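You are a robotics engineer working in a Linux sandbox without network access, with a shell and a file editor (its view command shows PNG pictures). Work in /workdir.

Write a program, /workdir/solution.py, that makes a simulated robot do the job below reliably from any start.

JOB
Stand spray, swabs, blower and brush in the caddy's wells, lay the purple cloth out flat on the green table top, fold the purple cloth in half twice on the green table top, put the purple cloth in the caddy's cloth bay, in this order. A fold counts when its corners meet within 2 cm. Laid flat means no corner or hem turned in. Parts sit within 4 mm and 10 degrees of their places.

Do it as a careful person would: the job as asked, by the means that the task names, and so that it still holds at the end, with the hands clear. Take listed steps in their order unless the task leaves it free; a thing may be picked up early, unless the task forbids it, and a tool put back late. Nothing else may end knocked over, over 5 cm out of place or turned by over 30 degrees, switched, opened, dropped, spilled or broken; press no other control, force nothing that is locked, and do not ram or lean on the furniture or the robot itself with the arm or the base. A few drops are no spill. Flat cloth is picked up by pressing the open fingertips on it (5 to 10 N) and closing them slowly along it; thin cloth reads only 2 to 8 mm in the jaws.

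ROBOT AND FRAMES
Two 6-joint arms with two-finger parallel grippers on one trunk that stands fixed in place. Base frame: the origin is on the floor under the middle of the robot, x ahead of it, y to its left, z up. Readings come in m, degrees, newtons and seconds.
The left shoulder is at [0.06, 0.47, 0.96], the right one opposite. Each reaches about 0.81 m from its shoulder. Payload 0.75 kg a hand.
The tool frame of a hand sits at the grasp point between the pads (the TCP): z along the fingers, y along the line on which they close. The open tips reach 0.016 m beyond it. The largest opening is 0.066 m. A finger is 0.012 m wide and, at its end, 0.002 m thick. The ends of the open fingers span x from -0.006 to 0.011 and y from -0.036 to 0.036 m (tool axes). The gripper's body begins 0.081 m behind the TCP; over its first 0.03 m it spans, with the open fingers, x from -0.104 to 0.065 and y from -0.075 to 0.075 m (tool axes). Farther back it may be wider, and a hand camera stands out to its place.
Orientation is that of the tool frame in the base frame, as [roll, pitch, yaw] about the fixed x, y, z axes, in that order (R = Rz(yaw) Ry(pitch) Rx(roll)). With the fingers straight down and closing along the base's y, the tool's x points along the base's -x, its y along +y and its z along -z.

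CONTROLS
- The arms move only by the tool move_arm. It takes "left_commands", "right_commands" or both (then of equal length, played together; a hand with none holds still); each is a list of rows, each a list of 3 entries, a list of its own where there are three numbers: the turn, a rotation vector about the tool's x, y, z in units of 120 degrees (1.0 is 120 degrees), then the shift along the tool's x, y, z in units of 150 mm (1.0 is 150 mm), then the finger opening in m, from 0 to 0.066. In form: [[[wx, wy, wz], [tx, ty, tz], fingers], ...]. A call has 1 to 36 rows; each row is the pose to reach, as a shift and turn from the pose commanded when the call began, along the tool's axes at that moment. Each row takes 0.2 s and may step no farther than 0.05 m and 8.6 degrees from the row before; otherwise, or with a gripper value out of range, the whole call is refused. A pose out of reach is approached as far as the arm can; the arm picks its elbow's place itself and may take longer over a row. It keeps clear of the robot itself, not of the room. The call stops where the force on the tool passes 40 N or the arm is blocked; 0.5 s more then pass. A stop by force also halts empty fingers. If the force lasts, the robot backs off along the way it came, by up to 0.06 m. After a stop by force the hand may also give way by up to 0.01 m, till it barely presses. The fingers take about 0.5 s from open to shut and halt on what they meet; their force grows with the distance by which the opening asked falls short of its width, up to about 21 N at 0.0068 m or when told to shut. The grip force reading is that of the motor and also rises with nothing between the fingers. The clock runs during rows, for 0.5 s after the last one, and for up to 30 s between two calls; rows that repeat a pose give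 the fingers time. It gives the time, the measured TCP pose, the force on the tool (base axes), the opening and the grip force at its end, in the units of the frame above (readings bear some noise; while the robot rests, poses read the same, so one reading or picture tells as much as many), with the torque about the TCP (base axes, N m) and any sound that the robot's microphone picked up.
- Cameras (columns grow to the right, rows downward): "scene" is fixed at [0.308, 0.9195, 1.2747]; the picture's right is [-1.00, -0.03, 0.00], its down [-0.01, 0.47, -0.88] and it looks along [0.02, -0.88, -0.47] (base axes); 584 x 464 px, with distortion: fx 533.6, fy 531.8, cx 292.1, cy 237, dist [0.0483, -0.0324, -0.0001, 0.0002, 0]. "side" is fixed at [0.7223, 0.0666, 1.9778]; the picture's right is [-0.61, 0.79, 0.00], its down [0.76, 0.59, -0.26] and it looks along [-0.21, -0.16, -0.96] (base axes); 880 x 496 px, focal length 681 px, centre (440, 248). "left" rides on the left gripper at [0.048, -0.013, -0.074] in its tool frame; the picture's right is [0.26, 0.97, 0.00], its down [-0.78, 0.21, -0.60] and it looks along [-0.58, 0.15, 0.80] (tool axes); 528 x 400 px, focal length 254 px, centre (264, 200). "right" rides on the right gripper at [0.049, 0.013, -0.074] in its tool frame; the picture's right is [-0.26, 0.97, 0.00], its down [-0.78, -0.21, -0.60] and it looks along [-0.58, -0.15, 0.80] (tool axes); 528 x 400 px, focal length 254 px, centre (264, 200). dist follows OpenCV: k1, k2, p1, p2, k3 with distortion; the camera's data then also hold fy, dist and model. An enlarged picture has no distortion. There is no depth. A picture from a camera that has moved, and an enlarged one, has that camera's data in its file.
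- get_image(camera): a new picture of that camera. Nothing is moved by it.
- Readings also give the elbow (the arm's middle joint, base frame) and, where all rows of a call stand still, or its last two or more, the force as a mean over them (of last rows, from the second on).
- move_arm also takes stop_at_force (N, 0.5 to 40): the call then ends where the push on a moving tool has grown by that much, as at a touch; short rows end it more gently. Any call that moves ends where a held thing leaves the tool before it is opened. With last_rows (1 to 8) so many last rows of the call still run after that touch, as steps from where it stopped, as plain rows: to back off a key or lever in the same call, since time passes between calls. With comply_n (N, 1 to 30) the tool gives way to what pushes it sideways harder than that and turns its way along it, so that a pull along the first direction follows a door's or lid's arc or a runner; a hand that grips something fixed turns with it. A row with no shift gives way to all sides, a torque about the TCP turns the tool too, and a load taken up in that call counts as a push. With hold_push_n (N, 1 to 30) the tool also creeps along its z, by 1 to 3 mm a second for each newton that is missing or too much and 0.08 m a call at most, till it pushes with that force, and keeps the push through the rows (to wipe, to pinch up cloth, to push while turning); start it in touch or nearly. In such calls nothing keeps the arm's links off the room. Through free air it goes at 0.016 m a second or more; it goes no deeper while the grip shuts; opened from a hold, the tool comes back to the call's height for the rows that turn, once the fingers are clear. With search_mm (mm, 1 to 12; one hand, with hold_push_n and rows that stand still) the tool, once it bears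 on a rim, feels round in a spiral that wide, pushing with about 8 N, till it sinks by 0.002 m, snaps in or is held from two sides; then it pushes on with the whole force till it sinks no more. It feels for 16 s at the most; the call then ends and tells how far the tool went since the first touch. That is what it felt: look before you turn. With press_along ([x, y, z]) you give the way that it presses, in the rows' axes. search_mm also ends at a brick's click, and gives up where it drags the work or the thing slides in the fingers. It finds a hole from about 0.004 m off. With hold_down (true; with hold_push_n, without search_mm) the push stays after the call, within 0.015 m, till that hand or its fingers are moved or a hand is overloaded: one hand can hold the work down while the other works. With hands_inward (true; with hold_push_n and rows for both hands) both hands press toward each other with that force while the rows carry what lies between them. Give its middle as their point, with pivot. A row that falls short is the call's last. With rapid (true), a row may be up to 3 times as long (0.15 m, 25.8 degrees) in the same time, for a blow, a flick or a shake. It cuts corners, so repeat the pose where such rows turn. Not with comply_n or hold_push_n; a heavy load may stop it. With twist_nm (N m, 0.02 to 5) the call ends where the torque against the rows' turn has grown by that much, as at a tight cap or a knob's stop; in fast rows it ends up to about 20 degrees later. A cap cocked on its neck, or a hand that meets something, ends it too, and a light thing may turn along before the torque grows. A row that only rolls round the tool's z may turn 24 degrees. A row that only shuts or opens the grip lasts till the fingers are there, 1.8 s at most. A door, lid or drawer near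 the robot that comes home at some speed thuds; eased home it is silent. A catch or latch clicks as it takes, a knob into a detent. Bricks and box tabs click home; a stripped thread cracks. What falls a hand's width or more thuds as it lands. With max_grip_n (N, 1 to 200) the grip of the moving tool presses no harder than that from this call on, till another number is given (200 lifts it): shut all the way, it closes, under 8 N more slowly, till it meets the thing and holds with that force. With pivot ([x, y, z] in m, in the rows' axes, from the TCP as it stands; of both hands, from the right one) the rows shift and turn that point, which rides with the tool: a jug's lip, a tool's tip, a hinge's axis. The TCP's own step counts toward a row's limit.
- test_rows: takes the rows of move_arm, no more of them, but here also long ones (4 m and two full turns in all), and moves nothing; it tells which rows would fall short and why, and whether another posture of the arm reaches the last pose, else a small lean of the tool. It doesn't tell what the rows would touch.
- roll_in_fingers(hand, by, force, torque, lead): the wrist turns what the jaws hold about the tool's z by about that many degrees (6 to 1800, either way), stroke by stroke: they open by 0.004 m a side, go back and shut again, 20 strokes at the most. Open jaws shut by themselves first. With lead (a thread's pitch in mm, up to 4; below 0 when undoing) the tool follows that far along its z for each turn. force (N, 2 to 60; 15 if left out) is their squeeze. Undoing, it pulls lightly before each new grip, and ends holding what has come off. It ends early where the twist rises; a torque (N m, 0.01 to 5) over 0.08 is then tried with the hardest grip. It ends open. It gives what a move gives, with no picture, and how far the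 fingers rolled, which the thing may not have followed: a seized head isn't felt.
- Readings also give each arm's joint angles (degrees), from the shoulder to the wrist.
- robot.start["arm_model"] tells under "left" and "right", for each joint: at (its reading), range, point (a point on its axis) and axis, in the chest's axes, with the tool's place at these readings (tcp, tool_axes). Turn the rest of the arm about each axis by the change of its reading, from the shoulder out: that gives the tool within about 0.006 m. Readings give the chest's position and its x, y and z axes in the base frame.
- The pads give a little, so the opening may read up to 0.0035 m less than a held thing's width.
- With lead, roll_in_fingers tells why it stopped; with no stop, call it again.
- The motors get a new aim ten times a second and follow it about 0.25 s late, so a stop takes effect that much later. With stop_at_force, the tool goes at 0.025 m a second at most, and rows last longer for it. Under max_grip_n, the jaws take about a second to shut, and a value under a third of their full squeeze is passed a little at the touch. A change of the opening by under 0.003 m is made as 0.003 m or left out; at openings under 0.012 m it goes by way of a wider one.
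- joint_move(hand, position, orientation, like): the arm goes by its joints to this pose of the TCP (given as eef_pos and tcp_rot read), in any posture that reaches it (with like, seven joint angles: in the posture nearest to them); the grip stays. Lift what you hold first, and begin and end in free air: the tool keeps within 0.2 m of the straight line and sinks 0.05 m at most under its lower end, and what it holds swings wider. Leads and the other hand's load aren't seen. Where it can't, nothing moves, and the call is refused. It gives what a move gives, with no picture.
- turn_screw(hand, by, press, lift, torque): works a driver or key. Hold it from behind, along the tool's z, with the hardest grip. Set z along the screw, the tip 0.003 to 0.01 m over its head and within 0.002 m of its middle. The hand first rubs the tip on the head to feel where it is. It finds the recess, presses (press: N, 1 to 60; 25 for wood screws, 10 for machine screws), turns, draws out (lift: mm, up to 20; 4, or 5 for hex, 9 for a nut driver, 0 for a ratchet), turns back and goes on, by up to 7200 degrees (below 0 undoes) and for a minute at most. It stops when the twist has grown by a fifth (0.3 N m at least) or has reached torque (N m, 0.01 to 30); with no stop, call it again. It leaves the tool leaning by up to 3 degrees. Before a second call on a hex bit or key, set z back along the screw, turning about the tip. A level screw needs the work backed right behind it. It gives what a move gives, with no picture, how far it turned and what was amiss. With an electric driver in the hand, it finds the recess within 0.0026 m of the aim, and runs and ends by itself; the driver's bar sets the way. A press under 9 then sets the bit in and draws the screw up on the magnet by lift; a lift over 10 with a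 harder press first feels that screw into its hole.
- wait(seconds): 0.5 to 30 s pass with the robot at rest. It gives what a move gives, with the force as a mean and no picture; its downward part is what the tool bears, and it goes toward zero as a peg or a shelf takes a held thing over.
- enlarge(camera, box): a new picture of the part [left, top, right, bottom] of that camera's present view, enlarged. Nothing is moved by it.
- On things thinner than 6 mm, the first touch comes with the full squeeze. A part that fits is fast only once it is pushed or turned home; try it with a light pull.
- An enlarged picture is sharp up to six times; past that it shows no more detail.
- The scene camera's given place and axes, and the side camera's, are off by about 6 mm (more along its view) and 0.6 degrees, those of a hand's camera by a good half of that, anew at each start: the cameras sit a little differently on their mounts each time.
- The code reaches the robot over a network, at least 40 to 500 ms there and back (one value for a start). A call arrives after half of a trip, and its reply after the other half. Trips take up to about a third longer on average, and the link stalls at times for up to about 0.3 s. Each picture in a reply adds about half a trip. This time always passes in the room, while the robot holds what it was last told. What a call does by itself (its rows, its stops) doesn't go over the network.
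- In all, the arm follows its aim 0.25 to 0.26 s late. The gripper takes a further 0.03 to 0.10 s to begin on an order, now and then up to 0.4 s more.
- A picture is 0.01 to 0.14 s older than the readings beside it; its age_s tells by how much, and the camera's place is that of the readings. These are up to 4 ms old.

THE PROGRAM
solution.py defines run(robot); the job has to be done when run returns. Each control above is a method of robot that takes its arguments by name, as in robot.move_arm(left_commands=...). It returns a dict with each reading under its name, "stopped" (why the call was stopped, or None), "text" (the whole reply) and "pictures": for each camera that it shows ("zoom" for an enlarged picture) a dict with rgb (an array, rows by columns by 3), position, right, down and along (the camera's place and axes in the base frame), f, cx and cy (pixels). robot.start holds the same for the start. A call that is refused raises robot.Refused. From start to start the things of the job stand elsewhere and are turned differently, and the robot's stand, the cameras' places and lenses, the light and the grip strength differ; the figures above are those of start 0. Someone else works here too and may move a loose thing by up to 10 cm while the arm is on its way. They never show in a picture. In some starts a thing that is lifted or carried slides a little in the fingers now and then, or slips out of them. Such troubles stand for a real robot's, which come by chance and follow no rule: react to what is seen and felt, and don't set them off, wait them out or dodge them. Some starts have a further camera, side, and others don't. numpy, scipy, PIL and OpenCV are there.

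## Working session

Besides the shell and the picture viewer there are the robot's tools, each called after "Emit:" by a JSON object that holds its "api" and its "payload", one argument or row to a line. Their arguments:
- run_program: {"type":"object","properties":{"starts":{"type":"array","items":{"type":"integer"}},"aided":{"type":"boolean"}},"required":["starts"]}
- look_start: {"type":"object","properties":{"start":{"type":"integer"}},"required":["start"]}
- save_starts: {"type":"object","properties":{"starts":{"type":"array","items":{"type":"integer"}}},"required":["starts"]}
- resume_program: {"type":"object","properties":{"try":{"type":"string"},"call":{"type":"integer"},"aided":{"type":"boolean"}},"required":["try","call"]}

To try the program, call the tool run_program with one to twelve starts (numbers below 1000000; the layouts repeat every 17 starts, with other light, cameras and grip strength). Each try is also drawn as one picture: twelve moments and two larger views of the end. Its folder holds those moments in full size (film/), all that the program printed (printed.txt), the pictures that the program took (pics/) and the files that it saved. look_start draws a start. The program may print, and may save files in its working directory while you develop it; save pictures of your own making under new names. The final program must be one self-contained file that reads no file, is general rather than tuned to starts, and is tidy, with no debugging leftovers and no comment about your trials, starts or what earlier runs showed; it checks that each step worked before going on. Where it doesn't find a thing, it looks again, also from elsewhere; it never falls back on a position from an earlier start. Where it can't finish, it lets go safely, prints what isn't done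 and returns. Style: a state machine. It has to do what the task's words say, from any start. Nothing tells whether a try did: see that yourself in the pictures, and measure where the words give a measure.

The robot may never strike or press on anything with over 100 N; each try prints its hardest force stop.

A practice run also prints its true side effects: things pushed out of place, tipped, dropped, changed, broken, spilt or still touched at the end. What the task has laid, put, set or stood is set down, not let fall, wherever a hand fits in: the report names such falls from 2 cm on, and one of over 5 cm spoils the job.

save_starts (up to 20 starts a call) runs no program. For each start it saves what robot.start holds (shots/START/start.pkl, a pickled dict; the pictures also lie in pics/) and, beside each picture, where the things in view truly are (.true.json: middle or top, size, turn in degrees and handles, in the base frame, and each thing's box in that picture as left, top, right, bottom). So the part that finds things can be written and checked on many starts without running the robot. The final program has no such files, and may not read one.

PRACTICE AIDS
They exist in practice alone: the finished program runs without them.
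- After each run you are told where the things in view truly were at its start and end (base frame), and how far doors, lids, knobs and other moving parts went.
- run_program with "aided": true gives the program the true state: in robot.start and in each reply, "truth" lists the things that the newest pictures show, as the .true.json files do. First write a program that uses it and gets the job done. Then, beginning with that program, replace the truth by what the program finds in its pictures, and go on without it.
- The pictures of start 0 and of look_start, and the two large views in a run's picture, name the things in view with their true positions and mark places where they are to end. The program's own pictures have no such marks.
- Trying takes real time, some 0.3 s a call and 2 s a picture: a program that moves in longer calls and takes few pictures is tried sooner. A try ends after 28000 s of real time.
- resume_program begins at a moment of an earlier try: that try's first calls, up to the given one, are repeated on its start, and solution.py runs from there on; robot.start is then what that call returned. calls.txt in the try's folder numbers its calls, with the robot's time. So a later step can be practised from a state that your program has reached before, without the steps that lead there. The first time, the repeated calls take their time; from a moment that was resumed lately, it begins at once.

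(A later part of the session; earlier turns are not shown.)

```bash
cd /workdir/runs; for r in 061 062 063 064 065 066 079 080 081 082 083 085 086 087 088 089 090 091 092; do echo "== $r"; cut -c1-200 ${r}_start11/printed.txt | grep -v -E '^clock|^inspect|sure' | head -22; done | head -330
```

```text
== 061
   scan d000 area 0.51  open 0.5 [[304, -166, 2], [611, -150, 2], [624, -147, 1], [306, -163, 1]]
     sheet [151, 317, 156, 317] fill 1.01 lacks [2, -1, 0, 0] raised [1, 2, 2, 1] at [310, -165] pairs [4, 13, 305, 307, 318, 321]
fold call 11 real 0.3
   ridge (array([ 2.8, -4.2,  6.2]), 'yaw -88 lean 30 slope 0.001', array([-4.8,  4.7, 10.8])) (array([2.4, 1.9, 6.6]), 'yaw 92 lean 30 slope 0.004', array([-1.9, -1.8,  8.9]))
         (array([ 2.9, -5.5,  5.8]), 0.0026, array([ 2.6, -2.3,  9.5])) (array([3.2, 1.8, 6.2]), 0.0067, array([-0.4, -1.2, 10. ]))
  snap 1 ridge [[0.337, -0.165, 0.741], [0.592, -0.152, 0.742], [0.607, -0.149, 0.741], [0.325, -0.152, 0.741]] 0.43 0.769 {}
  snap 2 up [[0.448, -0.151, 0.77], [0.468, -0.139, 0.775], [0.463, -0.135, 0.756], [0.447, -0.132, 0.757]] 0.07 0.926 {}
   widths [0.0026, 0.0023]
  snap 3 down [[0.297, -0.161, 0.741], [0.307, -0.148, 0.741], [0.29, -0.144, 0.741], [0.285, -0.145, 0.743]] 0.23 0.784 {}
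   scan d004 area 0.27  open 0.27 [[295, -160, 1], [306, -146, 1], [289, -142, 1], [283, -144, 3]]
     sheet [152, 164, 172, 158] fill 1.00 lacks [6, 9, 9, 3] raised [5, 2, 1, 4] at [288, -154] pairs [7, 17, 18, 19, 20, 23]
== 062
[array([ 2.8, -2.2,  5.9]), array([-0.5,  1.9,  4.2])]
down near top/low [4, -1, 0] [3, -2, 0] far [-1, 0, 0] [0, -1, 0] w [0.0629, 0.063] top 0.753
w 0.060 near top/low [6, -2, 0] [6, -2, 0] far [-2, 0, 0] [-2, -1, 0] w [0.0582, 0.0582] top 0.753
w 0.056 near top/low [9, -2, 0] [9, -3, 0] far [-5, -1, 0] [-5, -3, 0] w [0.0546, 0.0559] top 0.755
w 0.048 near top/low [12, -2, 0] [13, -3, 0] far [-7, 0, 0] [-8, -2, 0] w [0.0467, 0.0465] top 0.761
w 0.036 near top/low [19, -3, 0] [19, -4, 0] far [-13, 0, 0] [-14, -2, 0] w [0.0345, 0.0343] top 0.766
w 0.024 near top/low [25, -4, 0] [25, -4, 0] far [-19, 0, 0] [-19, -3, 0] w [0.0223, 0.0224] top 0.768
w 0.012 near top/low [30, -4, 0] [30, -4, 0] far [-23, 2, 0] [-22, -1, 0] w [0.0113, 0.0111] top 0.769
w 0.000 near top/low [37, -6, 0] [37, -7, 0] far [-30, 1, 0] [-23, 1, 0] w [0.0029, 0.0032] top 0.769
up4 near top/low [31, -8, 0] [30, -8, 0] far [-42, 3, 0] [-36, 3, 0] w [0.0027, 0.0027] top 0.789
hang [[419, -171, 788], [458, -153, 781], [451, -140, 761], [432, -163, 774]] lag 14.0 20.0 [0.0027, 0.0027]
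== 063
   scan d000 area 0.51  open 0.5 [[304, -166, 2], [611, -150, 2], [624, -147, 1], [306, -163, 1]]
     sheet [152, 316, 155, 317] fill 1.01 lacks [2, -1, 0, 1] raised [1, 2, 2, 2] at [311, -164] pairs [4, 13, 305, 307, 318, 321]
fold call 10 real 0.3
   ridge (array([ 2.1, -3.2,  6.2]), 'yaw -88 lean 30 slope 0.002', array([-3.1,  3.8, 11.2])) (array([3.5, 2.2, 6.6]), 'yaw 92 lean 30 slope 0.001', array([-6.6, -3.8, 10.7]))
  snap 1 ridge [[0.339, -0.172, 0.742], [0.59, -0.153, 0.742], [0.604, -0.153, 0.741], [0.342, -0.169, 0.741]] 0.42 0.768 {}
      hover {'left': np.float64(0.003848011381822114), 'right': np.float64(0.003710471576436891)}
      hover {'left': np.float64(0.00406621477791036), 'right': np.float64(0.003649652428393768)}
      hover {'left': np.float64(0.003821013146150243), 'right': np.float64(0.001177575206902648)}
      hover {'left': np.float64(0.0028442449024886907), 'right': np.float64(0.0008668460196503691)}
      hover {'left': np.float64(-0.0003810622980908729), 'right': np.float64(0.000879246650886234)}
         (array([-7.2,  3.4, 10.4]), 0.0136, array([ 4.2, -4. , -5.8])) (array([-2.3, -2.1,  9.4]), 0.0135, array([ 4.6,  2.5, -4.2]))
         (array([-6.6,  2.7, 11.7]), 0.0026, array([11.5, -9.5,  0.2])) (array([-2.5, -2.2,  9.9]), 0.0026, array([5.4, 4.2, 0. ]))
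  snap 2 ridge [[0.334, -0.17, 0.742], [0.588, -0.146, 0.742], [0.604, -0.143, 0.741], [0.336, -0.168, 0.741]] 0.43 0.771 {}
  snap 3 up [[0.448, -0.169, 0.771], [0.47, -0.157, 0.777], [0.465, -0.15, 0.756], [0.451, -0.165, 0.771]] 0.05 0.926 {}
   widths [0.0026, 0.0026]
  snap 4 down [[0.301, -0.17, 0.742], [0.313, -0.16, 0.741], [0.293, -0.155, 0.741], [0.302, -0.168, 0.741]] 0.21 0.788 {}
   scan d005 area 0.27  open 0.26 [[299, -168, 2], [311, -158, 1], [291, -153, 1], [300, -166, 1]]
     sheet [157, 158, 161, 164] fill 1.01 lacks [1, 1, 5, 5] raised [4, 3, 2, 1] at [299, -165] pairs [2, 14, 16, 16, 17, 21]
== 064
   scan d000 area 0.51  open 0.5 [[304, -166, 2], [611, -150, 2], [624, -147, 1], [306, -163, 1]]
     sheet [151, 317, 156, 317] fill 1.01 lacks [2, -1, 0, 0] raised [1, 2, 2, 1] at [310, -165] pairs [4, 13, 305, 307, 318, 321]
fold call 11 real 0.4
   ridge (array([ 1.7, -2.7,  6.2]), 'yaw -88 lean 30 slope 0.001', array([-4.4,  4.2, 11.1])) (array([3. , 1.6, 6.5]), 'yaw 92 lean 30 slope 0.001', array([-7.9, -4.2, 10.5]))
  snap 1 ridge [[0.335, -0.165, 0.742], [0.593, -0.148, 0.742], [0.607, -0.148, 0.741], [0.337, -0.163, 0.741]] 0.43 0.766 {}
      hover [ 4.6 -2.9  3.7] [3.4 1.8 3.8]
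      hover [ 2.8 -1.7 -2.3] [5.7 2.9 3.8]
      hover [ 2.6 -1.7 -2.4] [-0.5  1.  -3.6]
         (array([ 0.2, -1.9, 12.4]), 0.0139, array([-9.3,  8.8,  2.3])) (array([ 4.7,  1.1, 14.1]), 0.0121, array([-0.4, -0.5, -1.8]))
         (array([ 1.4, -2.2, 12.3]), 0.0025, array([ 1.1, -0.5,  1.4])) (array([ 6.2,  2.2, 16.4]), 0.0026, array([ 4.1,  1.7, -1.7]))
  snap 2 ridge [[0.347, -0.175, 0.742], [0.588, -0.151, 0.742], [0.603, -0.15, 0.741], [0.35, -0.173, 0.741]] 0.42 0.775 {}
  snap 3 up [[0.452, -0.16, 0.77], [0.471, -0.142, 0.775], [0.463, -0.134, 0.758], [0.456, -0.157, 0.77]] 0.06 0.927 {}
   widths [0.0025, 0.0026]
  snap 4 down [[0.301, -0.165, 0.742], [0.31, -0.149, 0.741], [0.294, -0.139, 0.741], [0.305, -0.164, 0.741]] 0.23 0.791 {}
   scan d005 area 0.27  open 0.27 [[299, -163, 2], [308, -147, 1], [292, -137, 1], [303, -162, 1]]
     sheet [160, 170, 157, 156] fill 1.01 lacks [3, 11, 2, 1] raised [2, 1, 1, 4] at [303, -159] pairs [4, 16, 18, 19, 27, 27]
stow call 46 real 4.1
   ridge (array([ 1.1, -0.7,  5.4]), 'yaw 91 lean 20 slope 0.079', array([-2.4,  3.5, 12. ])) (array([-0.6,  0.2,  4.7]), 'yaw -90 lean 11 slope -0.082', array([-7.7, -5.2, 13.4]))
  snap 6 ridge [[0.32, -0.164, 0.742], [0.325, -0.151, 0.741], [0.31, -0.141, 0.741], [0.322, -0.163, 0.741]] 0.24 0.763 {}
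      hover [ 3.3 -2.7  3.8] [3.9 2.6 4. ]
      hover [ 2.8 -2.4 -3.6] [3.2 2.9 0.8]
         (array([ 1.2, -0. , 12.5]), 0.0144, array([-10.3,  10.5,   2.1])) (array([-3. , -0.3,  7.9]), 0.0122, array([-2.7, -1.4, -1. ]))
== 065
left 49 [ 5.7  1.8 54.3] rot [ 0.5 -1.  -0. ] F [ 0.8 -1.8  2.8] q [ 43.3  52.9  58.3  29.3  49.7 -59.8]
left 20 [ 0.6  1.3 19.7] rot [-0.2  0.2  0.2] F [0.1 0.5 2.4] q [ 43.4  56.   59.7  32.6  46.1 -62.8]
left 12 [-2.3  2.4  7.2] rot [0.6 0.5 0.2] F [-7.6  8.3  2.8] q [ 43.6  57.2  59.5  32.2  45.8 -62.6]
left 8 [-1.  -0.3  7.7] rot [ 0.2  0.  -0.4] F [-8.1  8.6  3.9] q [ 43.6  57.6  58.8  32.6  45.8 -63.4]
left down [-0.4 -0.9  6.5] rot [-0.  -0.1 -0.2] F [-8.1  7.5  5.3] q [ 43.6  57.8  58.7  32.8  45.5 -63.6]
left down [ 0.1 -2.1  6.5] rot [-0.2 -0.1 -0.1] F [-8.8  8.1  7. ] q [ 43.6  57.9  58.6  33.1  45.3 -63.7]
left down [ 1.2 -3.5  6.3] rot [-0.6 -0.1 -0. ] F [-7.4  7.   7.5] q [ 43.6  58.2  58.2  33.3  45.2 -63.7]
left down [ 1.8 -5.   6.4] rot [-0.9 -0.1  0. ] F [-7.7  7.8 10.3] q [ 43.6  58.4  57.9  33.6  45.  -63.8]
left down [ 2.8 -6.4  6. ] rot [-1.2 -0.2  0.3] F [-6.7  6.9 12.6] q [ 43.6  58.6  57.6  33.9  44.9 -63.8]
left down [ 3.7 -7.4  6.2] rot [-1.5 -0.1  0.3] F [-7.1  8.3 14. ] q [ 43.6  58.7  57.4  34.1  44.8 -63.9]
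[[0.0, 0.0, 0.0], [1.0, -3.0, 0.0], [1.0, -4.0, 0.0], [0.0, 0.0, 0.0]]
left push [ 3.7 -7.3  6.3] rot [-1.5 -0.1  0.4] F [-0.9  0.4  8. ] q [ 43.6  58.7  57.4  34.1  44.8 -63.8]
[[0.0, 0.0, 0.0], [1.0, -3.0, 0.0], [1.0, -4.0, 0.0], [0.0, 0.0, 0.0]]
right 49 [ 1.1  5.3 54.9] rot [ 0.7 -0.5 -0.4] F [1.1 1.4 2.2] q [ 37.2  40.3  79.    8.7  54.8 119.2]
right 20 [-1.2  1.6 19.7] rot [ 0.3 -0.   0.3] F [1.7 2.  2.6] q [ 37.   43.6  80.1   9.1  51.1 117.6]
right 12 [-0.8 -0.3 11.1] rot [-0.1  0.   0.3] F [0.6 0.  3.3] q [ 36.9  44.6  80.2   9.   50.3 117.4]
right 8 [-1.9 -2.2  4.8] rot [-0.6  0.4 -0.1] F [-7.1 -6.1  2.4] q [ 36.9  45.3  80.1   8.7  50.3 117.9]
right down [-0.7 -2.   4.7] rot [-0.5  0.2  0. ] F [-6.5 -4.7  6.1] q [ 36.9  45.4  80.    8.7  50.1 117.8]
right down [ 0.2 -1.4  4.2] rot [-0.4  0.1 -0. ] F [-7.5 -5.   9.7] q [ 36.9  45.5  79.9   8.7  49.9 117.8]
right down [ 1.5 -0.1  3.9] rot [-0.2 -0.1 -0. ] F [-7.3 -5.1 11.8] q [ 36.9  45.7  79.6   8.8  49.8 117.8]
right down [2.2 0.8 4.1] rot [ 0.  -0.2 -0.2] F [-5.7 -5.7 15.7] q [ 36.8  45.7  79.6   9.   49.5 117.7]
right down [3.  1.4 4.1] rot [ 0.2 -0.3 -0.3] F [-8.  -5.7 18.7] q [ 36.8  45.7  79.5   9.1  49.3 117.7]
== 066
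   scan d000 area 0.51  open 0.5 [[304, -166, 2], [611, -150, 2], [624, -147, 1], [306, -163, 1]]
     sheet [152, 316, 155, 317] fill 1.01 lacks [3, -1, 0, 1] raised [1, 2, 2, 2] at [311, -164] pairs [4, 13, 305, 307, 318, 321]
fold call 10 real 0.3
      miss left [-0.6 -1.1  1.4] -0.001
      miss right [ 2.3 -0.9  1.5] 0.001
      miss right [1.  1.3 1.6] 0.008
      miss right [-0.5  0.  -0.6] 0.002
   ridge (array([ 2.6, -1. ,  6. ]), 'yaw -88 lean 30 slope 0.002', array([ 3.1, -1.2,  8.5])) (array([3.3, 1.8, 6.5]), 'yaw 92 lean 30 slope -0.003', array([-5.4, -2.8,  9.2]))
  snap 1 ridge [[0.328, -0.164, 0.742], [0.588, -0.15, 0.742], [0.601, -0.149, 0.741], [0.33, -0.161, 0.741]] 0.42 0.767 {}
      hover [-2.3  2.8  0.3] [-2.2 -1.3  0.8]
      hover [-1.5  2.   2.7] [-0.8 -1.   2.6]
         (array([-0.4, -0.8,  9. ]), 0.0124, array([-8.2,  8.7,  2.3])) (array([2.7, 1.4, 9. ]), 0.011, array([-6.7, -3.6,  0.9]))
         (array([-1. , -0.5,  8.8]), 0.0064, array([-0.9,  0.5,  0.2])) (array([3.1, 1.8, 9.5]), 0.0054, array([-1.1, -0.5,  1. ]))
  snap 2 ridge [[0.324, -0.156, 0.742], [0.583, -0.156, 0.742], [0.601, -0.153, 0.741], [0.326, -0.153, 0.741]] 0.42 0.77 {}
  snap 3 up [[0.445, -0.15, 0.758], [0.47, -0.17, 0.793], [0.465, -0.163, 0.766], [0.45, -0.144, 0.758]] 0.06 0.928 {}
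   widths [0.0025, 0.0025]
  snap 4 down [[0.287, -0.15, 0.742], [0.327, -0.169, 0.741], [0.302, -0.162, 0.741], [0.288, -0.146, 0.741]] 0.23 0.79 {}
   scan d005 area 0.28  open 0.28 [[285, -148, 2], [325, -167, 1], [300, -160, 1], [286, -144, 1]]
     sheet [157, 173, 172, 159] fill 0.99 lacks [4, 2, 14, 2] raised [6, 1, 2, 3] at [291, -164] pairs [4, 19, 21, 26, 44, 45]
== 079
[[304, -166, 2], [611, -150, 2], [624, -147, 1], [306, -163, 1]]
      miss right [ 0.8 -1.5 -0.5] -0.008
   touch w 0.0498 [ 318.3 -146.8    3.6] slope -0.053 [-2.5 -2.4 10.4] [[304, -166, 3], [611, -150, 2], [624, -147, 1], [306, -163, 1]]
   w42 w 0.0423 [ 314.5 -146.7    3. ] slope -0.045 [-4.7 -4.7 14.5] [[298, -165, 3], [607, -152, 2], [620, -149, 1], [303, -163, 1]]
   w34 w 0.0341 [ 316.1 -146.4    3.1] slope -0.048 [-2.6 -1.5 11.7] [[297, -165, 2], [600, -156, 2], [613, -153, 1], [300, -163, 1]]
   w25 w 0.0243 [ 315.9 -146.6    3.1] slope -0.052 [-2.7 -1.9 11.7] [[302, -164, 2], [599, -157, 2], [612, -154, 1], [303, -162, 1]]
   w15 w 0.0144 [ 318.  -146.1    3.5] slope -0.053 [-1.4  0.  10.3] [[307, -163, 1], [596, -158, 2], [608, -155, 1], [308, -157, 0]]
      hover [-1.6 -2.9  1.1]
      hover [-0.3 -2.9  2.2]
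   hover w 0.0143 [ 317.7 -148.9    5.7] slope -0.033 [-1.8 -3.6 -1. ] [[307, -166, 6], [596, -158, 2], [608, -155, 1], [309, -159, 3]]
   shut w 0.0021 [ 317.5 -147.5    6. ] slope -0.031 [-3.  -1.8  1. ] [[315, -167, 7], [596, -158, 2], [608, -155, 1], [316, -158, 3]]
   up20 w 0.0021 [ 315.4 -150.4   19.6] slope -0.021 [-0.2 -0.3 -5.5] [[313, -170, 21], [596, -157, 2], [608, -155, 1], [314, -161, 17]]
   up50 w 0.0021 [ 315.1 -150.3   49.8] slope -0.020 [-0.6 -0.5 -5.7] [[312, -170, 51], [591, -157, 2], [606, -153, 1], [313, -161, 47]]
real 1.7
== 080
{'gap': 0.044} [[304, -166, 2], [611, -150, 2], [624, -147, 1], [306, -163, 1]]
      miss left [-1.  -0.4  0.1] 0.004
      miss right [ 1.7 -1.8  1. ] 0.001
      miss right [2.3 2.5 2. ] -0.005
      miss right [ 0.   1.3 -0.6] 0.001
[(array([ 1.4, -1.6,  6.1]), -88.2820691064658), (array([2.7, 0.6, 4.4]), -88.2820691064658)]
   w15 w 0.0146 [ 465.3 -135.     4.2] slope 0.003 [-1.8 -0.7 11.3] [[324, -170, 2], [595, -150, 2], [607, -150, 1], [322, -165, 1]]
      hover [-1.8  2.1  0.1] [-2.7 -1.9  0.9]
      hover [-1.8  2.4  0.5] [-2.5 -1.5  2.2]
      hover [-0.4  1.5  3.2] [-2.3 -1.4  2.3]
   shut w 0.0024 [ 463.7 -136.2    7.1] slope -0.020 [-5.3 -3.1  2.1] [[332, -174, 1], [577, -161, 1], [605, -152, 1], [318, -159, 1]]
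[0.0023, 0.0024]
   up w 0.0024 [ 458.9 -136.9   13.4] slope -0.039 [ 2.4  3.5 -6.1] [[329, -174, 1], [573, -161, 1], [601, -152, 1], [316, -159, 1]]
  snap 3 up [[0.44, -0.186, 0.785], [0.468, -0.168, 0.78], [0.467, -0.165, 0.759], [0.444, -0.161, 0.76]] 0.07 0.922 {}
   widths [0.0023, 0.0024]
  snap 4 down [[0.329, -0.185, 0.741], [0.332, -0.172, 0.741], [0.315, -0.171, 0.741], [0.311, -0.165, 0.743]] 0.23 0.783 {}
  snap 5 end [[0.33, -0.185, 0.741], [0.332, -0.172, 0.741], [0.315, -0.171, 0.741], [0.312, -0.165, 0.743]] 0.27 0.765 {}
[[328, -183, 1], [330, -170, 1], [313, -169, 1], [310, -163, 3]] [7, 13, 17, 21, 21, 27]
real 3.8
== 081
{'gap': 0.044, 'steps': [0.029, 0.015, 'h', 0.0115, 0.008, 0.005, 0.0018]} [[304, -166, 2], [611, -150, 2], [624, -147, 1], [306, -163, 1]]
      miss left [-0.4 -0.7  1. ] 0.001
      miss right [ 3.2 -0.9  1.5] -0.004
      miss right [0.9 2.2 1.2] -0.004
down w [0.0438, 0.044] F [0.1, 0.5] z [np.float64(6.0), np.float64(4.2)] near T/B [0 0 0] [0 0 0] far [-1  1  0] [0 0 0] top 0.754
0.029 w [0.0291, 0.0273] F [1.0, 2.1] z [np.float64(6.0), np.float64(4.4)] near T/B [ 8 -2  0] [ 7 -1  0] far [-10  -1   0] [-10  -4   0] top 0.756
0.015 w [0.0143, 0.015] F [0.1, 0.0] z [np.float64(6.1), np.float64(4.6)] near T/B [18 -2 -1] [9 2 0] far [-16   0   0] [-18  -5   0] top 0.759
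      hover [-1.5  3.2  0.3] [-1.2 -0.6  0.3]
      hover [-1.7  3.7  0.9] [-2.1 -1.   1.3]
      hover [0.1 2.3 4.5] [0.7 1.1 5.4]
h w [0.0146, 0.0152] F [0.1, 0.0] z [np.float64(10.6), np.float64(10.0)] near T/B [16 -2 -1] [7 3 0] far [-16   1   0] [-18  -4   0] top 0.762
0.0115 w [0.0116, 0.0112] F [0.0, 0.0] z [np.float64(10.5), np.float64(10.4)] near T/B [16 -2 -1] [7 3 0] far [-16   1   0] [-18  -4   0] top 0.762
0.008 w [0.0083, 0.0084] F [0.1, 0.0] z [np.float64(10.4), np.float64(10.3)] near T/B [15 -1 -1] [7 3 0] far [-16   1   0] [-18  -4   0] top 0.762
0.005 w [0.0042, 0.0042] F [0.6, 0.0] z [np.float64(10.0), np.float64(10.3)] near T/B [15 -1 -1] [7 3 0] far [-16   1   0] [-18  -4   0] top 0.761
0.0018 w [0.0022, 0.0022] F [32.1, 2.7] z [np.float64(9.8), np.float64(10.2)] near T/B [15 -1 -1] [7 3 0] far [-16   1   0] [-18  -4   0] top 0.761
up2 w [0.0022, 0.0022] F [31.8, 2.5] z [np.float64(13.3), np.float64(17.0)] near T/B [14 -1 -1] [5 3 0] far [-18   5   0] [-19   1   0] top 0.769
up8 w [0.0022, 0.0022] F [32.3, 2.7] z [np.float64(71.2), np.float64(77.4)] near T/B [40  1 -1] [32  5  0] far [-53   1   0] [-54  -4   0] top 0.828
up16 w [0.0022, 0.0022] F [31.6, 2.4] z [np.float64(150.6), np.float64(156.6)] near T/B [131   0   8] [123  24   0] far [-140   -5   15] [-136   14    0] top 0.906
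real 3.3
== 082
{'gap': 0.052, 'steps': [0.036, 0.022, 0.0151, 'h', 0.0105, 0.0062, 0.0019]} [[304, -166, 2], [611, -150, 2], [624, -147, 1], [306, -163, 1]]
      miss left [-1.6 -1.3  0.1] 0.001
      miss right [ 1.  -2.1 -0.7] 0.001
down w [0.0518, 0.052] F [0.1, 0.2] z [6.1, 4.4] near T/B [0 0 0] [0 0 0] far [-1  0  0] [0 0 0] top 0.754
0.036 w [0.0364, 0.0355] F [0.0, 0.1] z [6.2, 4.4] near T/B [10 -1  0] [10 -2  0] far [-9  0  0] [-10  -2   0] top 0.758
0.022 w [0.0217, 0.0219] F [0.1, 0.0] z [6.2, 4.4] near T/B [17 -2  0] [17 -3  0] far [-16   2   0] [-16  -1   0] top 0.759
0.0151 w [0.0152, 0.0135] F [0.1, 2.5] z [6.2, 4.4] near T/B [18  0  0] [18 -1  0] far [-18   0   0] [-17  -2   0] top 0.758
      hover [-1.1  2.4  0.1] [-1.1 -1.4  0.4]
      hover [-1.2  2.5  1.3] [-1.2 -0.9  2.2]
      hover [0.4 1.6 3.8] [-1.  -0.8  2.2]
h w [0.0154, 0.0161] F [0.0, 0.0] z [9.9, 6.6] near T/B [17  0  0] [17  0  0] far [-18   0   0] [-17  -2   0] top 0.761
0.0105 w [0.0104, 0.011] F [5.1, 2.8] z [10.2, 6.7] near T/B [17  4  0] [16  3  0] far [-18   0   0] [-16  -2   0] top 0.762
0.0062 w [0.0072, 0.008] F [11.5, 26.1] z [10.5, 6.7] near T/B [19  2  0] [19  1  0] far [-18   3   0] [-16   2   0] top 0.761
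0.0019 w [0.0053, 0.008] F [20.5, 25.9] z [11.0, 6.8] near T/B [20  3  0] [19  2  0] far [-16  11   0] [-14  10   0] top 0.763
up2 w [0.0029, 0.008] F [6.1, 26.5] z [15.4, 14.0] near T/B [18  6  0] [17  5  0] far [-21  14   0] [-18  14   0] top 0.767
  snap 0 up [[0.441, -0.164, 0.774], [0.474, -0.148, 0.77], [0.498, -0.074, 0.741], [0.413, -0.083, 0.741]] 0.1 0.922 {}
   widths [0.0029, 0.008]
  snap 1 down [[0.317, -0.167, 0.741], [0.312, -0.148, 0.741], [0.257, -0.047, 0.739], [0.261, -0.055, 0.75]] 0.29 0.781 {}
  snap 2 end [[0.317, -0.167, 0.741], [0.312, -0.148, 0.741], [0.257, -0.047, 0.739], [0.26, -0.056, 0.75]] 0.32 0.766 {}
[[315, -165, 1], [310, -146, 1], [255, -45, -1], [258, -54, 10]] [15, 20, 106, 115, 125, 134]
real 4.1
== 083
{'gap': 0.06, 'steps': [0.046, 0.032, 0.018, 'h', 0.012, 0.006, 0], 'close': (0.046, 0.032, 0.018, 0)} [[304, -166, 2], [611, -150, 2], [624, -147, 1], [306, -163, 1]]
[(-88.2820691064658, np.float64(29.999999999999996)), (-88.2820691064658, np.float64(10.000000000000012))]
      miss left [ 1.1 -1.6  3.2] -0.009
      miss right [ 0.7 -0.4  0.1] 0.006
down w [0.0598, 0.06] F [0.1, 0.0] z [6.1, 4.2] near T/B [0 0 0] [0 0 0] far [-1  0  0] [0 0 0] top 0.754
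0.046 w [0.0461, 0.0456] F [0.1, 0.1] z [6.2, 4.3] near T/B [8 1 0] [9 0 0] far [-9  0  0] [-9 -1  0] top 0.759
   w0.046 w 0.0456 [ 460.9 -128.7    4.3] slope -0.001 [-4.7 -4.2 10.4] [[312, -165, 2], [602, -150, 2], [615, -148, 1], [315, -163, 1]]
0.032 w [0.0321, 0.0316] F [0.0, 0.1] z [6.1, 4.1] near T/B [15  1  0] [15  0  0] far [-16   0   0] [-16  -1   0] top 0.764
   w0.032 w 0.0316 [ 460.3 -128.9    4.1] slope -0.003 [-4.4 -4.   8.5] [[319, -165, 2], [595, -150, 2], [608, -148, 1], [321, -163, 1]]
0.018 w [0.0181, 0.0179] F [0.0, 0.5] z [6.0, 4.1] near T/B [21  2  0] [21  1  0] far [-22   1   0] [-23  -1   0] top 0.766
   w0.018 w 0.0179 [ 461.2 -128.7    4.1] slope 0.001 [ 2.2  1.3 10.2] [[325, -164, 2], [589, -149, 2], [601, -148, 1], [327, -162, 1]]
      hover [-1.4  2.7  0.3] [-2.6 -1.3  1. ]
      hover [-1.5  3.2  1.2] [-2.1 -0.8  3.1]
      hover [-0.4  2.   4.2] [-1.3 -0.1  4.3]
h w [0.0181, 0.0176] F [0.1, 0.1] z [10.3, 8.4] near T/B [20  2  0] [21  2  0] far [-22   1   0] [-23  -1   0] top 0.769
0.012 w [0.0113, 0.0117] F [7.2, 0.0] z [11.2, 8.9] near T/B [20  2  0] [20  2  0] far [-23   2   0] [-24   0   0] top 0.77
0.006 w [0.0096, 0.0059] F [22.1, 0.2] z [11.7, 8.9] near T/B [22  0  0] [23  0  0] far [-32  -4   0] [-32  -6   0] top 0.771
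0 w [0.0085, 0.0027] F [33.1, 33.1] z [11.6, 8.9] near T/B [22  0  0] [23 -1  0] far [-32  -4   0] [-32  -7   0] top 0.772
   w0 w 0.0027 [ 461.1 -129.1    8.9] slope -0.013 [-3.5 -2.1  1.5] [[326, -166, 2], [579, -154, 2], [592, -154, 1], [329, -164, 1]]
up2 w [0.0083, 0.0027] F [33.8, 33.1] z [15.0, 14.6] near T/B [22  0  0] [22 -1  0] far [-39  -5   0] [-40  -8   0] top 0.778
  snap 4 up [[0.438, -0.175, 0.779], [0.469, -0.161, 0.785], [0.46, -0.171, 0.781], [0.44, -0.172, 0.78]] 0.05 0.932 {}
   widths [0.0083, 0.0027]
== 085
{'gap': 0.052, 'steps': [0.036, 0.022, 0.016, 'h', 'g3']} [[304, -166, 2], [611, -150, 2], [624, -147, 1], [306, -163, 1]]
0.022 w [0.0224, 0.0223] F [0.0, 1.0] z [6.1, 4.2] near T/B [12  4 -1] [ 2 12  0] far [-15   0   0] [-18  -4   0] top 0.764
0.016 w [0.0159, 0.0155] F [0.1, 0.0] z [6.1, 4.2] near T/B [16  3 -1] [ 5 11  0] far [-19  -3   0] [-22  -7   0] top 0.766
g3 w [0.0096, 0.0106] F [13.5, 2.7] z [10.0, 7.5] near T/B [18  4 -1] [ 4 13  0] far [-18  -1   0] [-21  -6   0] top 0.765
up2 w [0.0096, 0.0106] F [12.6, 3.0] z [11.9, 12.0] near T/B [16  4 -1] [ 2 13  0] far [-19   0   0] [-21  -5   0] top 0.768
  snap 0 up [[0.435, -0.166, 0.774], [0.47, -0.152, 0.765], [0.503, -0.074, 0.741], [0.393, -0.054, 0.741]] 0.12 0.919 {}
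   widths [0.0095, 0.0106]
  snap 1 down [[0.482, -0.159, 0.741], [0.497, -0.149, 0.743], [0.525, -0.039, 0.741], [0.443, -0.036, 0.742]] 0.28 0.778 {}
  snap 2 end [[0.482, -0.159, 0.741], [0.497, -0.149, 0.743], [0.525, -0.039, 0.741], [0.443, -0.036, 0.742]] 0.3 0.775 {}
[[480, -156, 1], [495, -146, 3], [523, -36, 1], [441, -33, 2]] [18, 82, 114, 125, 127, 129]
real 2.9
== 086
(0.06, 8, 0.015, 0) slope 0.0143 0.0143 0.0141 y [1. 0.] F 12.1 8.9 tq [-0.01, 0.61, -0.1] w 0.0243 near T/B [ 24 -11] [ 24 -11] far [-21 -13] [-14 -11] back [  4 -11  -5   4] real 0.7
(0.06, 8, -0.015, 0) slope 0.0059 -0.0146 -0.0197 y [1. 0.] F 10.4 12.5 tq [0.22, -0.48, 0.05] w 0.0244 near T/B [ 9 -6] [ 9 -6] far [-16 -11] [-20 -14] back [ 8 -1 -4  8] real 1.5
(0.06, 8, 0, 0.005) slope 0.0065 0.0031 0.0048 y [1.  0.1] F 8.8 10.3 tq [0.17, -0.27, 0.02] w 0.024 near T/B [ 25 -13] [ 25 -12] far [-12  -7] [-14 -10] back [4 6 3 3] real 2.1
(0.06, 18, None, 0.005) slope 0.0227 0.0227 0.0210 y [1.  0.1] F 20.1 21.3 tq [-0.02, 0.9, -0.04] w 0.0243 near T/B [17 -6] [18 -6] far [-8 -4] [-3 -2] back [ 1 -3  1  2] real 2.9
(0.06, 18, None, -0.005) slope 0.0174 0.0174 0.0259 y [1.  0.1] F 20.4 21.1 tq [-0.03, 0.86, 0.0] w 0.0244 near T/B [22 -7] [22 -6] far [-8 -4] [-5 -3] back [-1 -1  2  0] real 3.6
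(0.052, 18, None, 0) slope 0.0224 0.0224 0.0290 y [1.  0.1] F 20.9 19.1 tq [-0.04, 0.81, 0.0] w 0.0242 near T/B [17 -7] [15 -7] far [-2 -1] [-2 -2] back [ 0 -1 -1 -1] real 4.1
(0.052, 8, 0, 0) slope 0.0053 0.0002 0.0019 y [1.  0.1] F 8.9 10.2 tq [0.23, -0.28, 0.03] w 0.0219 near T/B [ 17 -10] [ 15 -10] far [-13 -10] [-12 -10] back [ 0  2  2 -1] real 5.0
(0.044, 18, None, 0) slope 0.0229 0.0229 0.0246 y [1.  0.1] F 22.3 22.1 tq [-0.06, 0.75, 0.0] w 0.0235 near T/B [10 -3] [ 8 -3] far [-6 -2] [0 0] back [ 2 -4  1  0] real 6.1
== 087
left 8
  cmd 0.029 slope 0.0325 z 6.9 x 460.2 tq -0.59 [ 5.6 -3.6 10.9]
  cmd 0.019 slope 0.0266 z 6.9 x 459.8 tq 0.03 [-3.5  2.8  9.7]
  cmd 0.009 slope 0.0192 z 7.0 x 459.2 tq 0.09 [-5.2  3.9  9.7]
  cmd -0.001 slope 0.0148 z 6.8 x 459.3 tq 0.07 [-6.3  4.6 10.7]
  cmd -0.011 slope -0.0014 z 6.4 x 459.4 tq 0.15 [-6.   5.2 10.2]
  cmd -0.021 slope -0.0015 z 6.3 x 459.4 tq 0.30 [-7.1  5.3 11.4]
  cmd -0.031 slope -0.0047 z 6.4 x 459.4 tq 0.50 [-6.7  6.3 11.7]
  cmd -0.041 slope -0.0138 z 6.3 x 459.6 tq 0.59 [-7.9  7.6 11.9]
  cmd -0.051 slope -0.0229 z 6.6 x 459.6 tq 0.53 [-7.5  6.7 11. ]
  cmd -0.061 slope -0.0287 z 6.6 x 459.8 tq 0.64 [-7.9  7.1 12.3]
  cmd -0.051 slope -0.0316 z 6.8 x 460.2 tq 0.27 [-0.1  0.1 10.5]
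  cmd -0.041 slope -0.0213 z 6.5 x 461.1 tq 0.18 [ 5.1 -3.4 11. ]
  cmd -0.031 slope -0.0095 z 6.1 x 461.2 tq 0.20 [ 4.9 -3.7 11.5]
  cmd -0.021 slope -0.0019 z 6.0 x 461.0 tq -0.04 [ 5.4 -5.4 10.7]
  cmd -0.011 slope 0.0027 z 6.2 x 461.2 tq -0.46 [ 5.5 -3.7 11.4]
  cmd -0.001 slope 0.0029 z 6.1 x 461.3 tq -0.56 [ 4.9 -3.1 11.2]
  cmd 0.009 slope 0.0089 z 6.1 x 461.4 tq -0.54 [ 5.7 -4.9 11.5]
  cmd 0.019 slope 0.0194 z 6.5 x 461.3 tq -0.62 [ 4.8 -4.2 10.8]
real 1.3
right 8
  cmd 0.030 slope 0.0349 z 4.9 x 461.1 tq -0.58 [ 2.5  1.5 13.9]
== 088
      level right -0.0010 [0.02 0.05 0.09 0.05 0.12 0.11 0.34]
(0.043, 0, 0) miss -0.5 g w 0.0168 F 0.0 near [18 18] far [-16 -17] | 7 w 0.0072 F 2.4 near [18 18] far [-18 -17] | 0 w 0.0027 F 33.0 near [21 21] far [-25 -24] | up w 0.0027 F 33.4 near [19 19] far [
      level right 0.0073 [-0.1  -0.06 -0.07 -0.06  0.01  0.17]
(0.066, -4, 0) miss -0.2 g w 0.0161 F 2.6 near [30 15] far [2 1] | 7 w 0.0062 F 0.2 near [35 18] far [2 1] | 0 w 0.0022 F 32.8 near [36 19] far [2 1] | up w 0.0022 F 33.0 near [41 23] far [5 4] | [18 
      level right -0.0038 [0.05 0.03 0.09 0.08 0.09 0.14 0.2  0.51]
(0.066, 4, 0) miss 1.4 g w 0.0158 F 2.5 near [-2 -1] far [-27 -34] | 7 w 0.0067 F 0.3 near [-2 -1] far [-26 -37] | 0 w 0.0027 F 33.1 near [-2 -1] far [-29 -44] | up w 0.0027 F 33.0 near [-2 -1] far [-
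      level right -0.0047 [-0.01  0.02 -0.03  0.04 -0.01  0.12  0.11  0.36]
(0.043, -7, 0.003) miss 0.8 g w 0.0167 F 0.1 near [-3 -8] far [3 3] | 7 w 0.0072 F 0.1 near [15  1] far [3 3] | 0 w 0.0024 F 33.1 near [12  5] far [3 3] | up w 0.0024 F 32.8 near [10 14] far [4 4] | [
      level right -0.0021 [0.16 0.16 0.2  0.2  0.22 0.24 0.24 0.54]
(0.043, 7, -0.003) miss 0.3 g w 0.0173 F 0.0 near [0 0] far [0 3] | 7 w 0.0072 F 0.2 near [0 0] far [-3 -5] | 0 w 0.002 F 33.3 near [0 0] far [ -7 -11] | up w 0.002 F 33.0 near [-1  0] far [-15 -18] |
      level right 0.0016 [-0.23 -0.01 -0.04 -0.07 -0.05 -0.06  0.08  0.34]
(0.066, 0, 0.003) miss 0.7 g w 0.017 F 0.2 near [23 24] far [-3  1] | 7 w 0.0066 F 0.1 near [22 24] far [-3  1] | 0 w 0.0037 F 4.7 near [24 27] far [-2  2] | up w 0.0037 F 4.6 near [23 26] far [-4  0]
== 089
   scan d000 area 0.51  open 0.5 [[304, -166, 2], [611, -150, 2], [624, -147, 1], [306, -163, 1]]
     sheet [151, 317, 156, 317] fill 1.01 lacks [2, -1, 0, 0] raised [1, 2, 2, 1] at [310, -165] pairs [4, 13, 305, 307, 318, 321]
fold call 11 real 0.4
      level right -0.0052 [-0.09  0.   -0.02  0.    0.04  0.09  0.14  0.15  0.21]
      level left -0.0041 [ 0.13 -0.05  0.14  0.14  0.12  0.13  0.16  0.21  0.21  0.39]
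   ridge (array([ 1.2, -1. ,  6.2]), 'yaw -88 lean 30 slope -0.004', array([-6.6,  6.4, 10. ])) (array([2.3, 0.6, 6.4]), 'yaw 93 lean 30 slope -0.004', array([-4.6, -1.6, 10.4]))
       pressed [-167 -165  138  152] w [0.0428, 0.043]
       gathered [-151 -150  123  137] w [0.0154, 0.0162]
       shut [-151 -149  122  135] w [0.0021, 0.0089]
  snap 1 ridge [[0.325, -0.166, 0.742], [0.598, -0.152, 0.742], [0.611, -0.151, 0.741], [0.327, -0.164, 0.741]] 0.45 0.762 {}
  snap 2 up [[0.446, -0.155, 0.755], [0.48, -0.155, 0.775], [0.489, -0.093, 0.741], [0.431, -0.109, 0.741]] 0.1 0.916 {}
   widths [0.0021, 0.0089]
  snap 3 down [[0.492, -0.137, 0.741], [0.479, -0.155, 0.741], [0.497, -0.046, 0.776], [0.471, -0.087, 0.741]] 0.24 0.79 {}
   scan d004 area 0.27  open 0.26 [[490, -135, 1], [477, -154, 1], [498, -43, 30], [469, -84, 1]]
     sheet [185, 156, 153, 154] fill 1.00 lacks [8, 23, 2, 3] raised [4, 4, 1, 2] at [335, -159] pairs [23, 55, 58, 70, 97, 117]
stow call 57 real 4.2
      level left 0.0184 [0.18 0.14 0.13 0.11 0.19 0.2  0.33 0.33 0.31 0.35 0.43]
      level right -0.0150 [0.14 0.16 0.16 0.21 0.16 0.18 0.25 0.28 0.3  0.34 0.36 0.32 0.37 0.36 0.19 0.15]
   ridge (array([ 0.6, -1.6,  7.3]), 'yaw -93 lean 30 slope 0.017', array([-3.8,  3.5,  9.4])) (array([-0.2,  0.6,  4.4]), 'yaw -92 lean 11 slope -0.015', array([-2.3, -3.2,  7.5]))
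       pressed [125 149 135 147] w [0.0499, 0.0499]
       gathered [115 133 117 129] w [0.0172, 0.017]
       shut [107 137 122 132] w [0.0023, 0.0087]
== 090
   scan d000 area 0.26  open 0.26 [[508, -165, 2], [495, -166, 1], [510, -163, 1], [495, -163, 14]]
     sheet [159, 158, 156, 155] fill 1.01 lacks [2, 3, 4, 4] raised [4, 1, 4, 1] at [357, -166] pairs [3, 13, 13, 15, 18, 20]
spread call 9 real 0.2
   pair #2+4 q0.57 #3+136 q0.34 False
   pair #2+150 q0.15 #2+4 q0.57 False
   pair #2+150 q0.15 #3+136 q0.34 True
   pinch left [ 0.489 -0.036] yaw -47 lean 30 0.0018
   pinch right [ 0.385 -0.152] yaw -91 lean 10 0.0098
   stretch 0.161 0.168
  snap 1 hang [[0.419, -0.118, 1.011], [0.392, -0.214, 0.965], [0.394, -0.238, 0.928], [0.43, -0.13, 1.032]] 0.18 1.106 {}
  snap 2 laid [[0.432, -0.113, 0.741], [0.393, -0.182, 0.741], [0.35, -0.189, 0.741], [0.445, -0.123, 0.74]] 0.27 0.775 {}
   laid False short 0.120 t 574.5
  snap 3 unpinched [[0.443, -0.089, 0.741], [0.376, -0.171, 0.741], [0.336, -0.186, 0.741], [0.458, -0.098, 0.741]] 0.32 0.766 {}
   scan d004 area 0.33  open 0.33 [[530, -99, 1], [486, -183, 1], [448, -206, 1], [547, -105, 1]]
spread call 47 real 4.1
   pair #2+12 q0.00 #0+119 q0.19 False
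   shift [ -0.08   0.01 -30.  ]
   scan d005 area 0.35  open 0.35 [[504, -91, 1], [395, -148, 1], [351, -151, 1], [515, -105, 1]]
== 091
start [[508, -165, 2], [495, -166, 1], [510, -163, 1], [495, -163, 14]] P 20 real 0.0
 flat [[514, -164, 2], [501, -166, 1], [515, -162, 1], [501, -163, 14]] P 19 real 0.4
dwell 0 [[514, -164, 2], [501, -166, 2], [515, -162, 1], [501, -165, 14]] P 19 real 0.5
 flat [[519, -165, 1], [503, -167, 1], [517, -163, 1], [503, -164, 15]] P 21 real 0.9
 held [[520, -165, 1], [504, -167, 1], [518, -163, 1], [504, -164, 15]] P 21 real 2.9
dwell 20 [[517, -166, 2], [504, -168, 2], [518, -164, 1], [504, -167, 15]] P 20 real 3.0
      level right 0.0305 [0.01 0.11 0.26 0.72]
 pressed [[517, -166, 2], [504, -168, 2], [518, -164, 1], [503, -167, 18]] P 23 real 3.4
 pushed [[503, -166, 6], [501, -166, 8], [495, -159, 8], [498, -165, 30]] P 25 real 3.6
evened 0 [[518, -167, 8], [507, -168, 5], [512, -160, 8], [504, -167, 18]] P 17 real 3.7
      level right 0.0357 [0.07 0.11 0.19 0.34 0.3  0.46]
 pressed [[518, -167, 9], [507, -168, 6], [512, -160, 8], [504, -166, 18]] P 17 real 4.2
 pushed [[518, -160, 11], [507, -159, 9], [510, -157, 13], [504, -161, 21]] P 17 real 4.4
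evened -90 [[506, -156, 38], [506, -169, 7], [511, -160, 15], [490, -163, 33]] P 34 real 4.5
== 092
start [[508, -165, 2], [495, -166, 1], [510, -163, 1], [495, -163, 14]] P 20 real 0.0
 30 [[515, -171, 1], [502, -172, 1], [516, -168, 0], [500, -169, 16]] P 23 real 0.4
 36 [[520, -172, 1], [503, -173, 1], [518, -169, 0], [503, -170, 15]] P 22 real 0.5
 42 [[523, -174, 1], [505, -175, 1], [520, -171, 0], [510, -176, 3]] P 18 real 0.7
dwell 0 [[521, -176, 2], [507, -178, 1], [521, -174, 1], [507, -177, 13]] P 19 real 0.8
 30 [[536, -182, 2], [523, -184, 2], [536, -179, 1], [522, -180, 19]] P 23 real 1.2
```

```bash
cd /workdir; cat /tmp/src_ctx13/h_fold.py | sed -n 1,215p
```

```text
# ------------------------------------------------------------------ folding the cloth

class Folder:
    """Folds the cloth: lifts it by its middle line, so that the halves hang alike, and draws it onto the table."""

    BITE = 0.04         # how far within an edge the inner fingertip starts
    INSET = 0.016       # how far from its ends an edge is taken
    AROUND = 0.05       # the opening with which an edge is taken
    HIGH = 0.17         # how high the hands hold a hanging half
    DESCENT = ((0.18, 0.16), (0.15, 0.125), (0.1, 0.08), (0.04, 0.035), (0.0, 0.014))   # way left, and height

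    def __init__(self, spreader):
        self.spreader, self.hands, self.site, self.arms = spreader, spreader.hands, spreader.site, spreader.arms

    # ---- where to take hold

    def grips(self, places, gap, turning=0, tilt=0):
        """For each hand a pose on the table, with the jaws across the line between the places; or None."""
        line, choices = heading(places[1] - places[0]), []
        for hand, place in zip(HANDS, places):
            wrists = {yaw: wrap(yaw - self.arms[hand].bearing(place)) for yaw in (line, line + 180)}
            options = [((wrist / 300) ** 2 + (lean / 60) ** 2, turn(at(np.radians(tilt) * direction(line), 0)) @ hand_axes(yaw, lean))
                       for yaw, wrist in wrists.items() if max(abs(wrist), abs(wrist + turning)) < 145
                       for lean in self.hands.LEANS]
            choices.append([(cost, tip_pose(at(place, TABLE_Z), R)) for cost, R in options
                            if self.hands.can_press(hand, [place], R, gap)])
            if not choices[-1]:
                return None
        return self.best_pair(choices)

    def best_pair(self, choices):
        """Of each hand's choices of (cost, pose), the cheapest two that keep the hands apart; or None."""
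        pairs = sorted(itertools.product(*choices), key=lambda pair: pair[0][0] + pair[1][0])
        return next(((a, b) for (_, a), (_, b) in pairs
                     if self.hands.apart(a, b) and self.hands.apart(a, b.shifted(0.04 * UP))), None)

    @staticmethod
    def across(sheet, side, insets):
        """Two places on the line from the middle of a side to the middle of the opposite one."""
        a, b = sheet.on_side(side), sheet.on_side(side + 2)
        return np.array([a + insets[0] * unit(b - a), b + insets[1] * unit(a - b)])

    def first_grips(self, sheet, shift=0):
        for side in sheet.side_facing(direction(100)), sheet.side_facing(direction(190)):
            places = self.across(sheet, side, (0.016, 0.016)) + shift
            poses = self.grips(places, self.hands.GAP, wrap(-heading(places[1] - places[0])))
            if poses:
                return poses
        return None

    def around(self, hand, point, inward, layers):
        """Poses with one fingertip on the table beyond a point of an edge, and the other on the layers."""
        place = point + (self.BITE - self.AROUND / 2) * inward
        tilt = turn((0.001 + 0.00075 * layers) / self.AROUND * np.cross(at(inward, 0), UP))
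        for yaw, lean in itertools.product(heading(inward) + np.array([90, -90]), self.hands.LEANS):
            R, wrist = tilt @ hand_axes(yaw, lean), wrap(yaw - self.arms[hand].bearing(place))
            if abs(wrist) < 145 and self.hands.can_press(hand, [place], R, self.AROUND):
                best = 0.6 if hand == "right" else -0.3
                yield (wrist / 300) ** 2 + (R[:2, 2] @ direction(heading(inward) + 90) - best) ** 2 * 4, tip_pose(at(place, TABLE_Z), R)

    def edge_grips(self, sheet, shift=0):
        """For each hand a pose around the near edge of the folded cloth, by its corners; or None."""
        side = sheet.side_facing(direction(180))
        a, b = self.across_edge(sheet, side) + shift
        layers = 2 if sheet.sides.max() > 0.75 * CLOTH_SIDE else 4
        return self.best_pair([list(self.around(hand, point, direction(heading(b - a) + 90), layers))
                               for hand, point in zip(HANDS, (a, b))])

    def across_edge(self, sheet, side):
        share = self.INSET / sheet.sides[side]
        return np.array([sheet.on_side(side, share), sheet.on_side(side, 1 - share)])

    def slide_for(self, sheet, grips):
        """The slide that brings the grips within reach; it takes the cloth over the table's edge only if it must."""
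        spreader = self.spreader
        for overhang, gap in itertools.product((-0.01, 0.01, 0.025, 0.045), (0.026, 0.016, 0.04)):
            x = max(spreader.edge - overhang, Site.STAND_X + 0.03) - sheet.outline[:, 0].min()
            beside = sheet.outline[:, 0] + x > self.site.caddy.pose.p[0] - Caddy.HALF[0] - 0.015
            by = np.array([x, spreader.wall - gap - sheet.outline[beside, 1].max()])
            if all(grips(sheet, by + slack) for slack in ((0, 0), (0.004, -0.004), (0, 0.003))):
                return by
        raise Trouble("the hands cannot both get to the cloth")

    def within_reach(self, sheet, grips):
        """The poses in which to take hold, after sliding the cloth nearer if need be."""
        for _ in range(3):
            poses = grips(sheet)
            if poses:
                return sheet, poses
            by = self.slide_for(sheet, grips)
            ahead = min(0.4 * ((sheet.outline - sheet.middle) @ unit(by)).max(), 0.06)
            self.hands.drag(sheet.middle + ahead * unit(by), by)
            sheet = sheet.moved_onto(self.hands.scan(flat=True), by, self.spreader.edge)
            DEV.show("   nearer", by, "misfit %.4f" % sheet.misfit)  # DEV
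            if sheet.misfit > 0.008:
                break
        raise Trouble("the cloth could not be slid within reach")

    # ---- drawing it down

    def carry(self, marks, most=45):
        """Takes what both hands hold through marks of (the left hand's place, the heading of their line, height)."""
        a, b = (self.arms[hand].pose.tip[:2] for hand in HANDS)
        axes, span = [steeper(self.arms[hand].pose.R, most) for hand in HANDS], norm(b - a) + 0.004
        marks = [(a, heading(b - a), 0.08), (a, heading(b - a), marks[0][2])] + marks
        way = [self.hands.both_aloft([at(place + aside * direction(line), TABLE_Z + height) for aside in (0, span)],
                                     [spin(line - heading(b - a)) @ R for R in axes]) for place, line, height in marks]
        DEV.way(self, way)  # DEV
        self.hands.together(way[:2])
        DEV.snap("up", "scene"); DEV.show("   widths", [a.width for a in self.arms.values()])  # DEV
        self.hands.together(way[2:3], rest=8)
        DEV.snap("over", "scene")  # DEV
        self.hands.together(way[3:4], step=0.02); DEV.snap("touch", "scene")  # DEV
        self.hands.together(way[4:], step=0.02)
        DEV.snap("down", "scene")  # DEV
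        self.hands.release(*HANDS)

    def over_edge(self, y):
        """Marks that let the folded cloth hang before the table and start to draw it over the near edge."""
        edge, brink = self.spreader.edge, self.spreader.brink
        if brink < edge:
            way = ((brink, self.HIGH), (brink, 0.07), (edge + 0.02, 0.05), (edge + 0.07, 0.045))
        else:
            way = ((brink, self.HIGH), (brink, 0.15), (brink + 0.03, 0.11), (brink + 0.075, 0.07))
        return [(np.array([x, y]), -90, height) for x, height in way]

    # ---- the steps

    def fold_once(self, sheet):
        """Leaves a strip that runs away from the robot, its closed edge toward the caddy."""
        hands = self.hands
        hands.pinch_ridge(self.within_reach(sheet, self.first_grips)[1], hands.GAP, within=0.001)
        a, b = (self.arms[hand].pose.tip[:2] for hand in HANDS)
        goal = np.array([max(self.spreader.edge, Site.STAND_X + 0.07) + 0.03, self.spreader.lane])
        start, line = goal - (0, self.DESCENT[0][0]), heading(b - a)
        self.carry([(a + share * (start - a), line * (1 - share), self.HIGH) for share in (0.25, 0.5, 0.75, 1)]
                   + [(goal - (0, left), 0, height) for left, height in self.DESCENT], most=10)
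        hands.middle = goal + (0.14, -0.06)

    def far_corner(self, guess, along):
        """The strip's open corner, as the right hand sees it from over the strip."""
        cloth = Footprint([self.site.look("right")], guess - 0.01 * along, 0.07)
        DEV.foot("corner", cloth, self.site); DEV.save("view", cloth.views[0].rgb)  # DEV
        if not cloth.found:
            return guess
        (a, p), (b, q) = (Sheet.hem(cloth, heading(along) - aside) for aside in (0, 90))
        return np.linalg.solve([a, b], [p, q])

    def fold_again(self, sheet):
        """Lifts the strip's near end, draws the far end within reach and lays the one on the other."""
        hands = self.hands
        sheet, poses = self.within_reach(sheet, self.edge_grips)
        side = sheet.side_facing(direction(180))
        start, along = sheet.on_side(side + 1, 0), unit(sheet.on_side(side + 2) - sheet.on_side(side))
        half = sheet.sides[(side + 1) % 4] / 2
        hands.pinch_ridge(poses, self.AROUND)
        aside = [pose.tip[:2] - start - (self.BITE - self.AROUND / 2) * along for pose in poses]
        axes, radius = [arm.pose.R for arm in self.arms.values()], half - self.BITE

        def over(corner, ahead, height):
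            return hands.both_aloft([at(corner + offset + ahead * along, TABLE_Z + height) for offset in aside], axes)

        way = [over(start, 0.015, 0.05), over(start, -0.01, 0.11), over(start, -0.03, radius), over(start, 0.02, radius)]
        DEV.way(self, way)  # DEV
        hands.together(way)
        goal = self.far_corner(start + (half + 0.02) * along, along)
        DEV.snap("up", "scene"); DEV.show("   corner", goal, goal - start, [a.width for a in self.arms.values()])  # DEV
        arc = [over(goal, radius * share - half, radius * rise) for share, rise in ((0.4, 0.8), (0.7, 0.52), (0.9, 0.25))]
        end = over(goal, -self.BITE, 0.012)
        DEV.way(self, arc + [end])  # DEV
        hands.together(arc[:2])
        for arm in self.arms.values():
            arm.aim = arm.read
        hands.together([arc[2], end])
        DEV.snap("down", "scene"); DEV.show("   placed", *[((a.pose.tip - p.tip) * 1e3).round(1) for a, p in zip(self.arms.values(), end)])  # DEV
        self.site.rig.set_fingers(dict.fromkeys(HANDS, 0.02), rows=2)
        DEV.snap("open", "scene")  # DEV
        self.site.rig.follow({hand: poses for hand, *poses in zip(HANDS, over(goal, -0.01, 0.03), over(goal, -0.01, 0.09))}, 0.02)
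        hands.middle = goal - half / 2 * along + np.mean(aside, 0)
        for offset in aside[::-1]:
            hands.smooth(goal + offset - 0.056 * along, along)
            DEV.snap("smoothed", "scene")  # DEV

    def stow(self, sheet):
        """Takes the folded cloth by its closed edge, sets its open edge down in the bay and lays it back from there."""
        hands = self.hands
        hands.pinch_ridge(self.within_reach(sheet, self.edge_grips)[1], self.AROUND)
        caddy, aside = self.site.caddy, Caddy.BAY[1] + hands.span() / 2
        way = [(caddy.pose.point([x, aside, 0])[:2], np.degrees(caddy.place[2]) - 90, height)
               for x, height in ((0.055, 0.2), (0.057, 0.11), (0.03, 0.09), (-0.005, 0.065), (-0.03, 0.04), (-0.043, 0.022))]
        self.carry(way)
        hands.middle = caddy.pose.point([*Caddy.BAY, 0])[:2]
```

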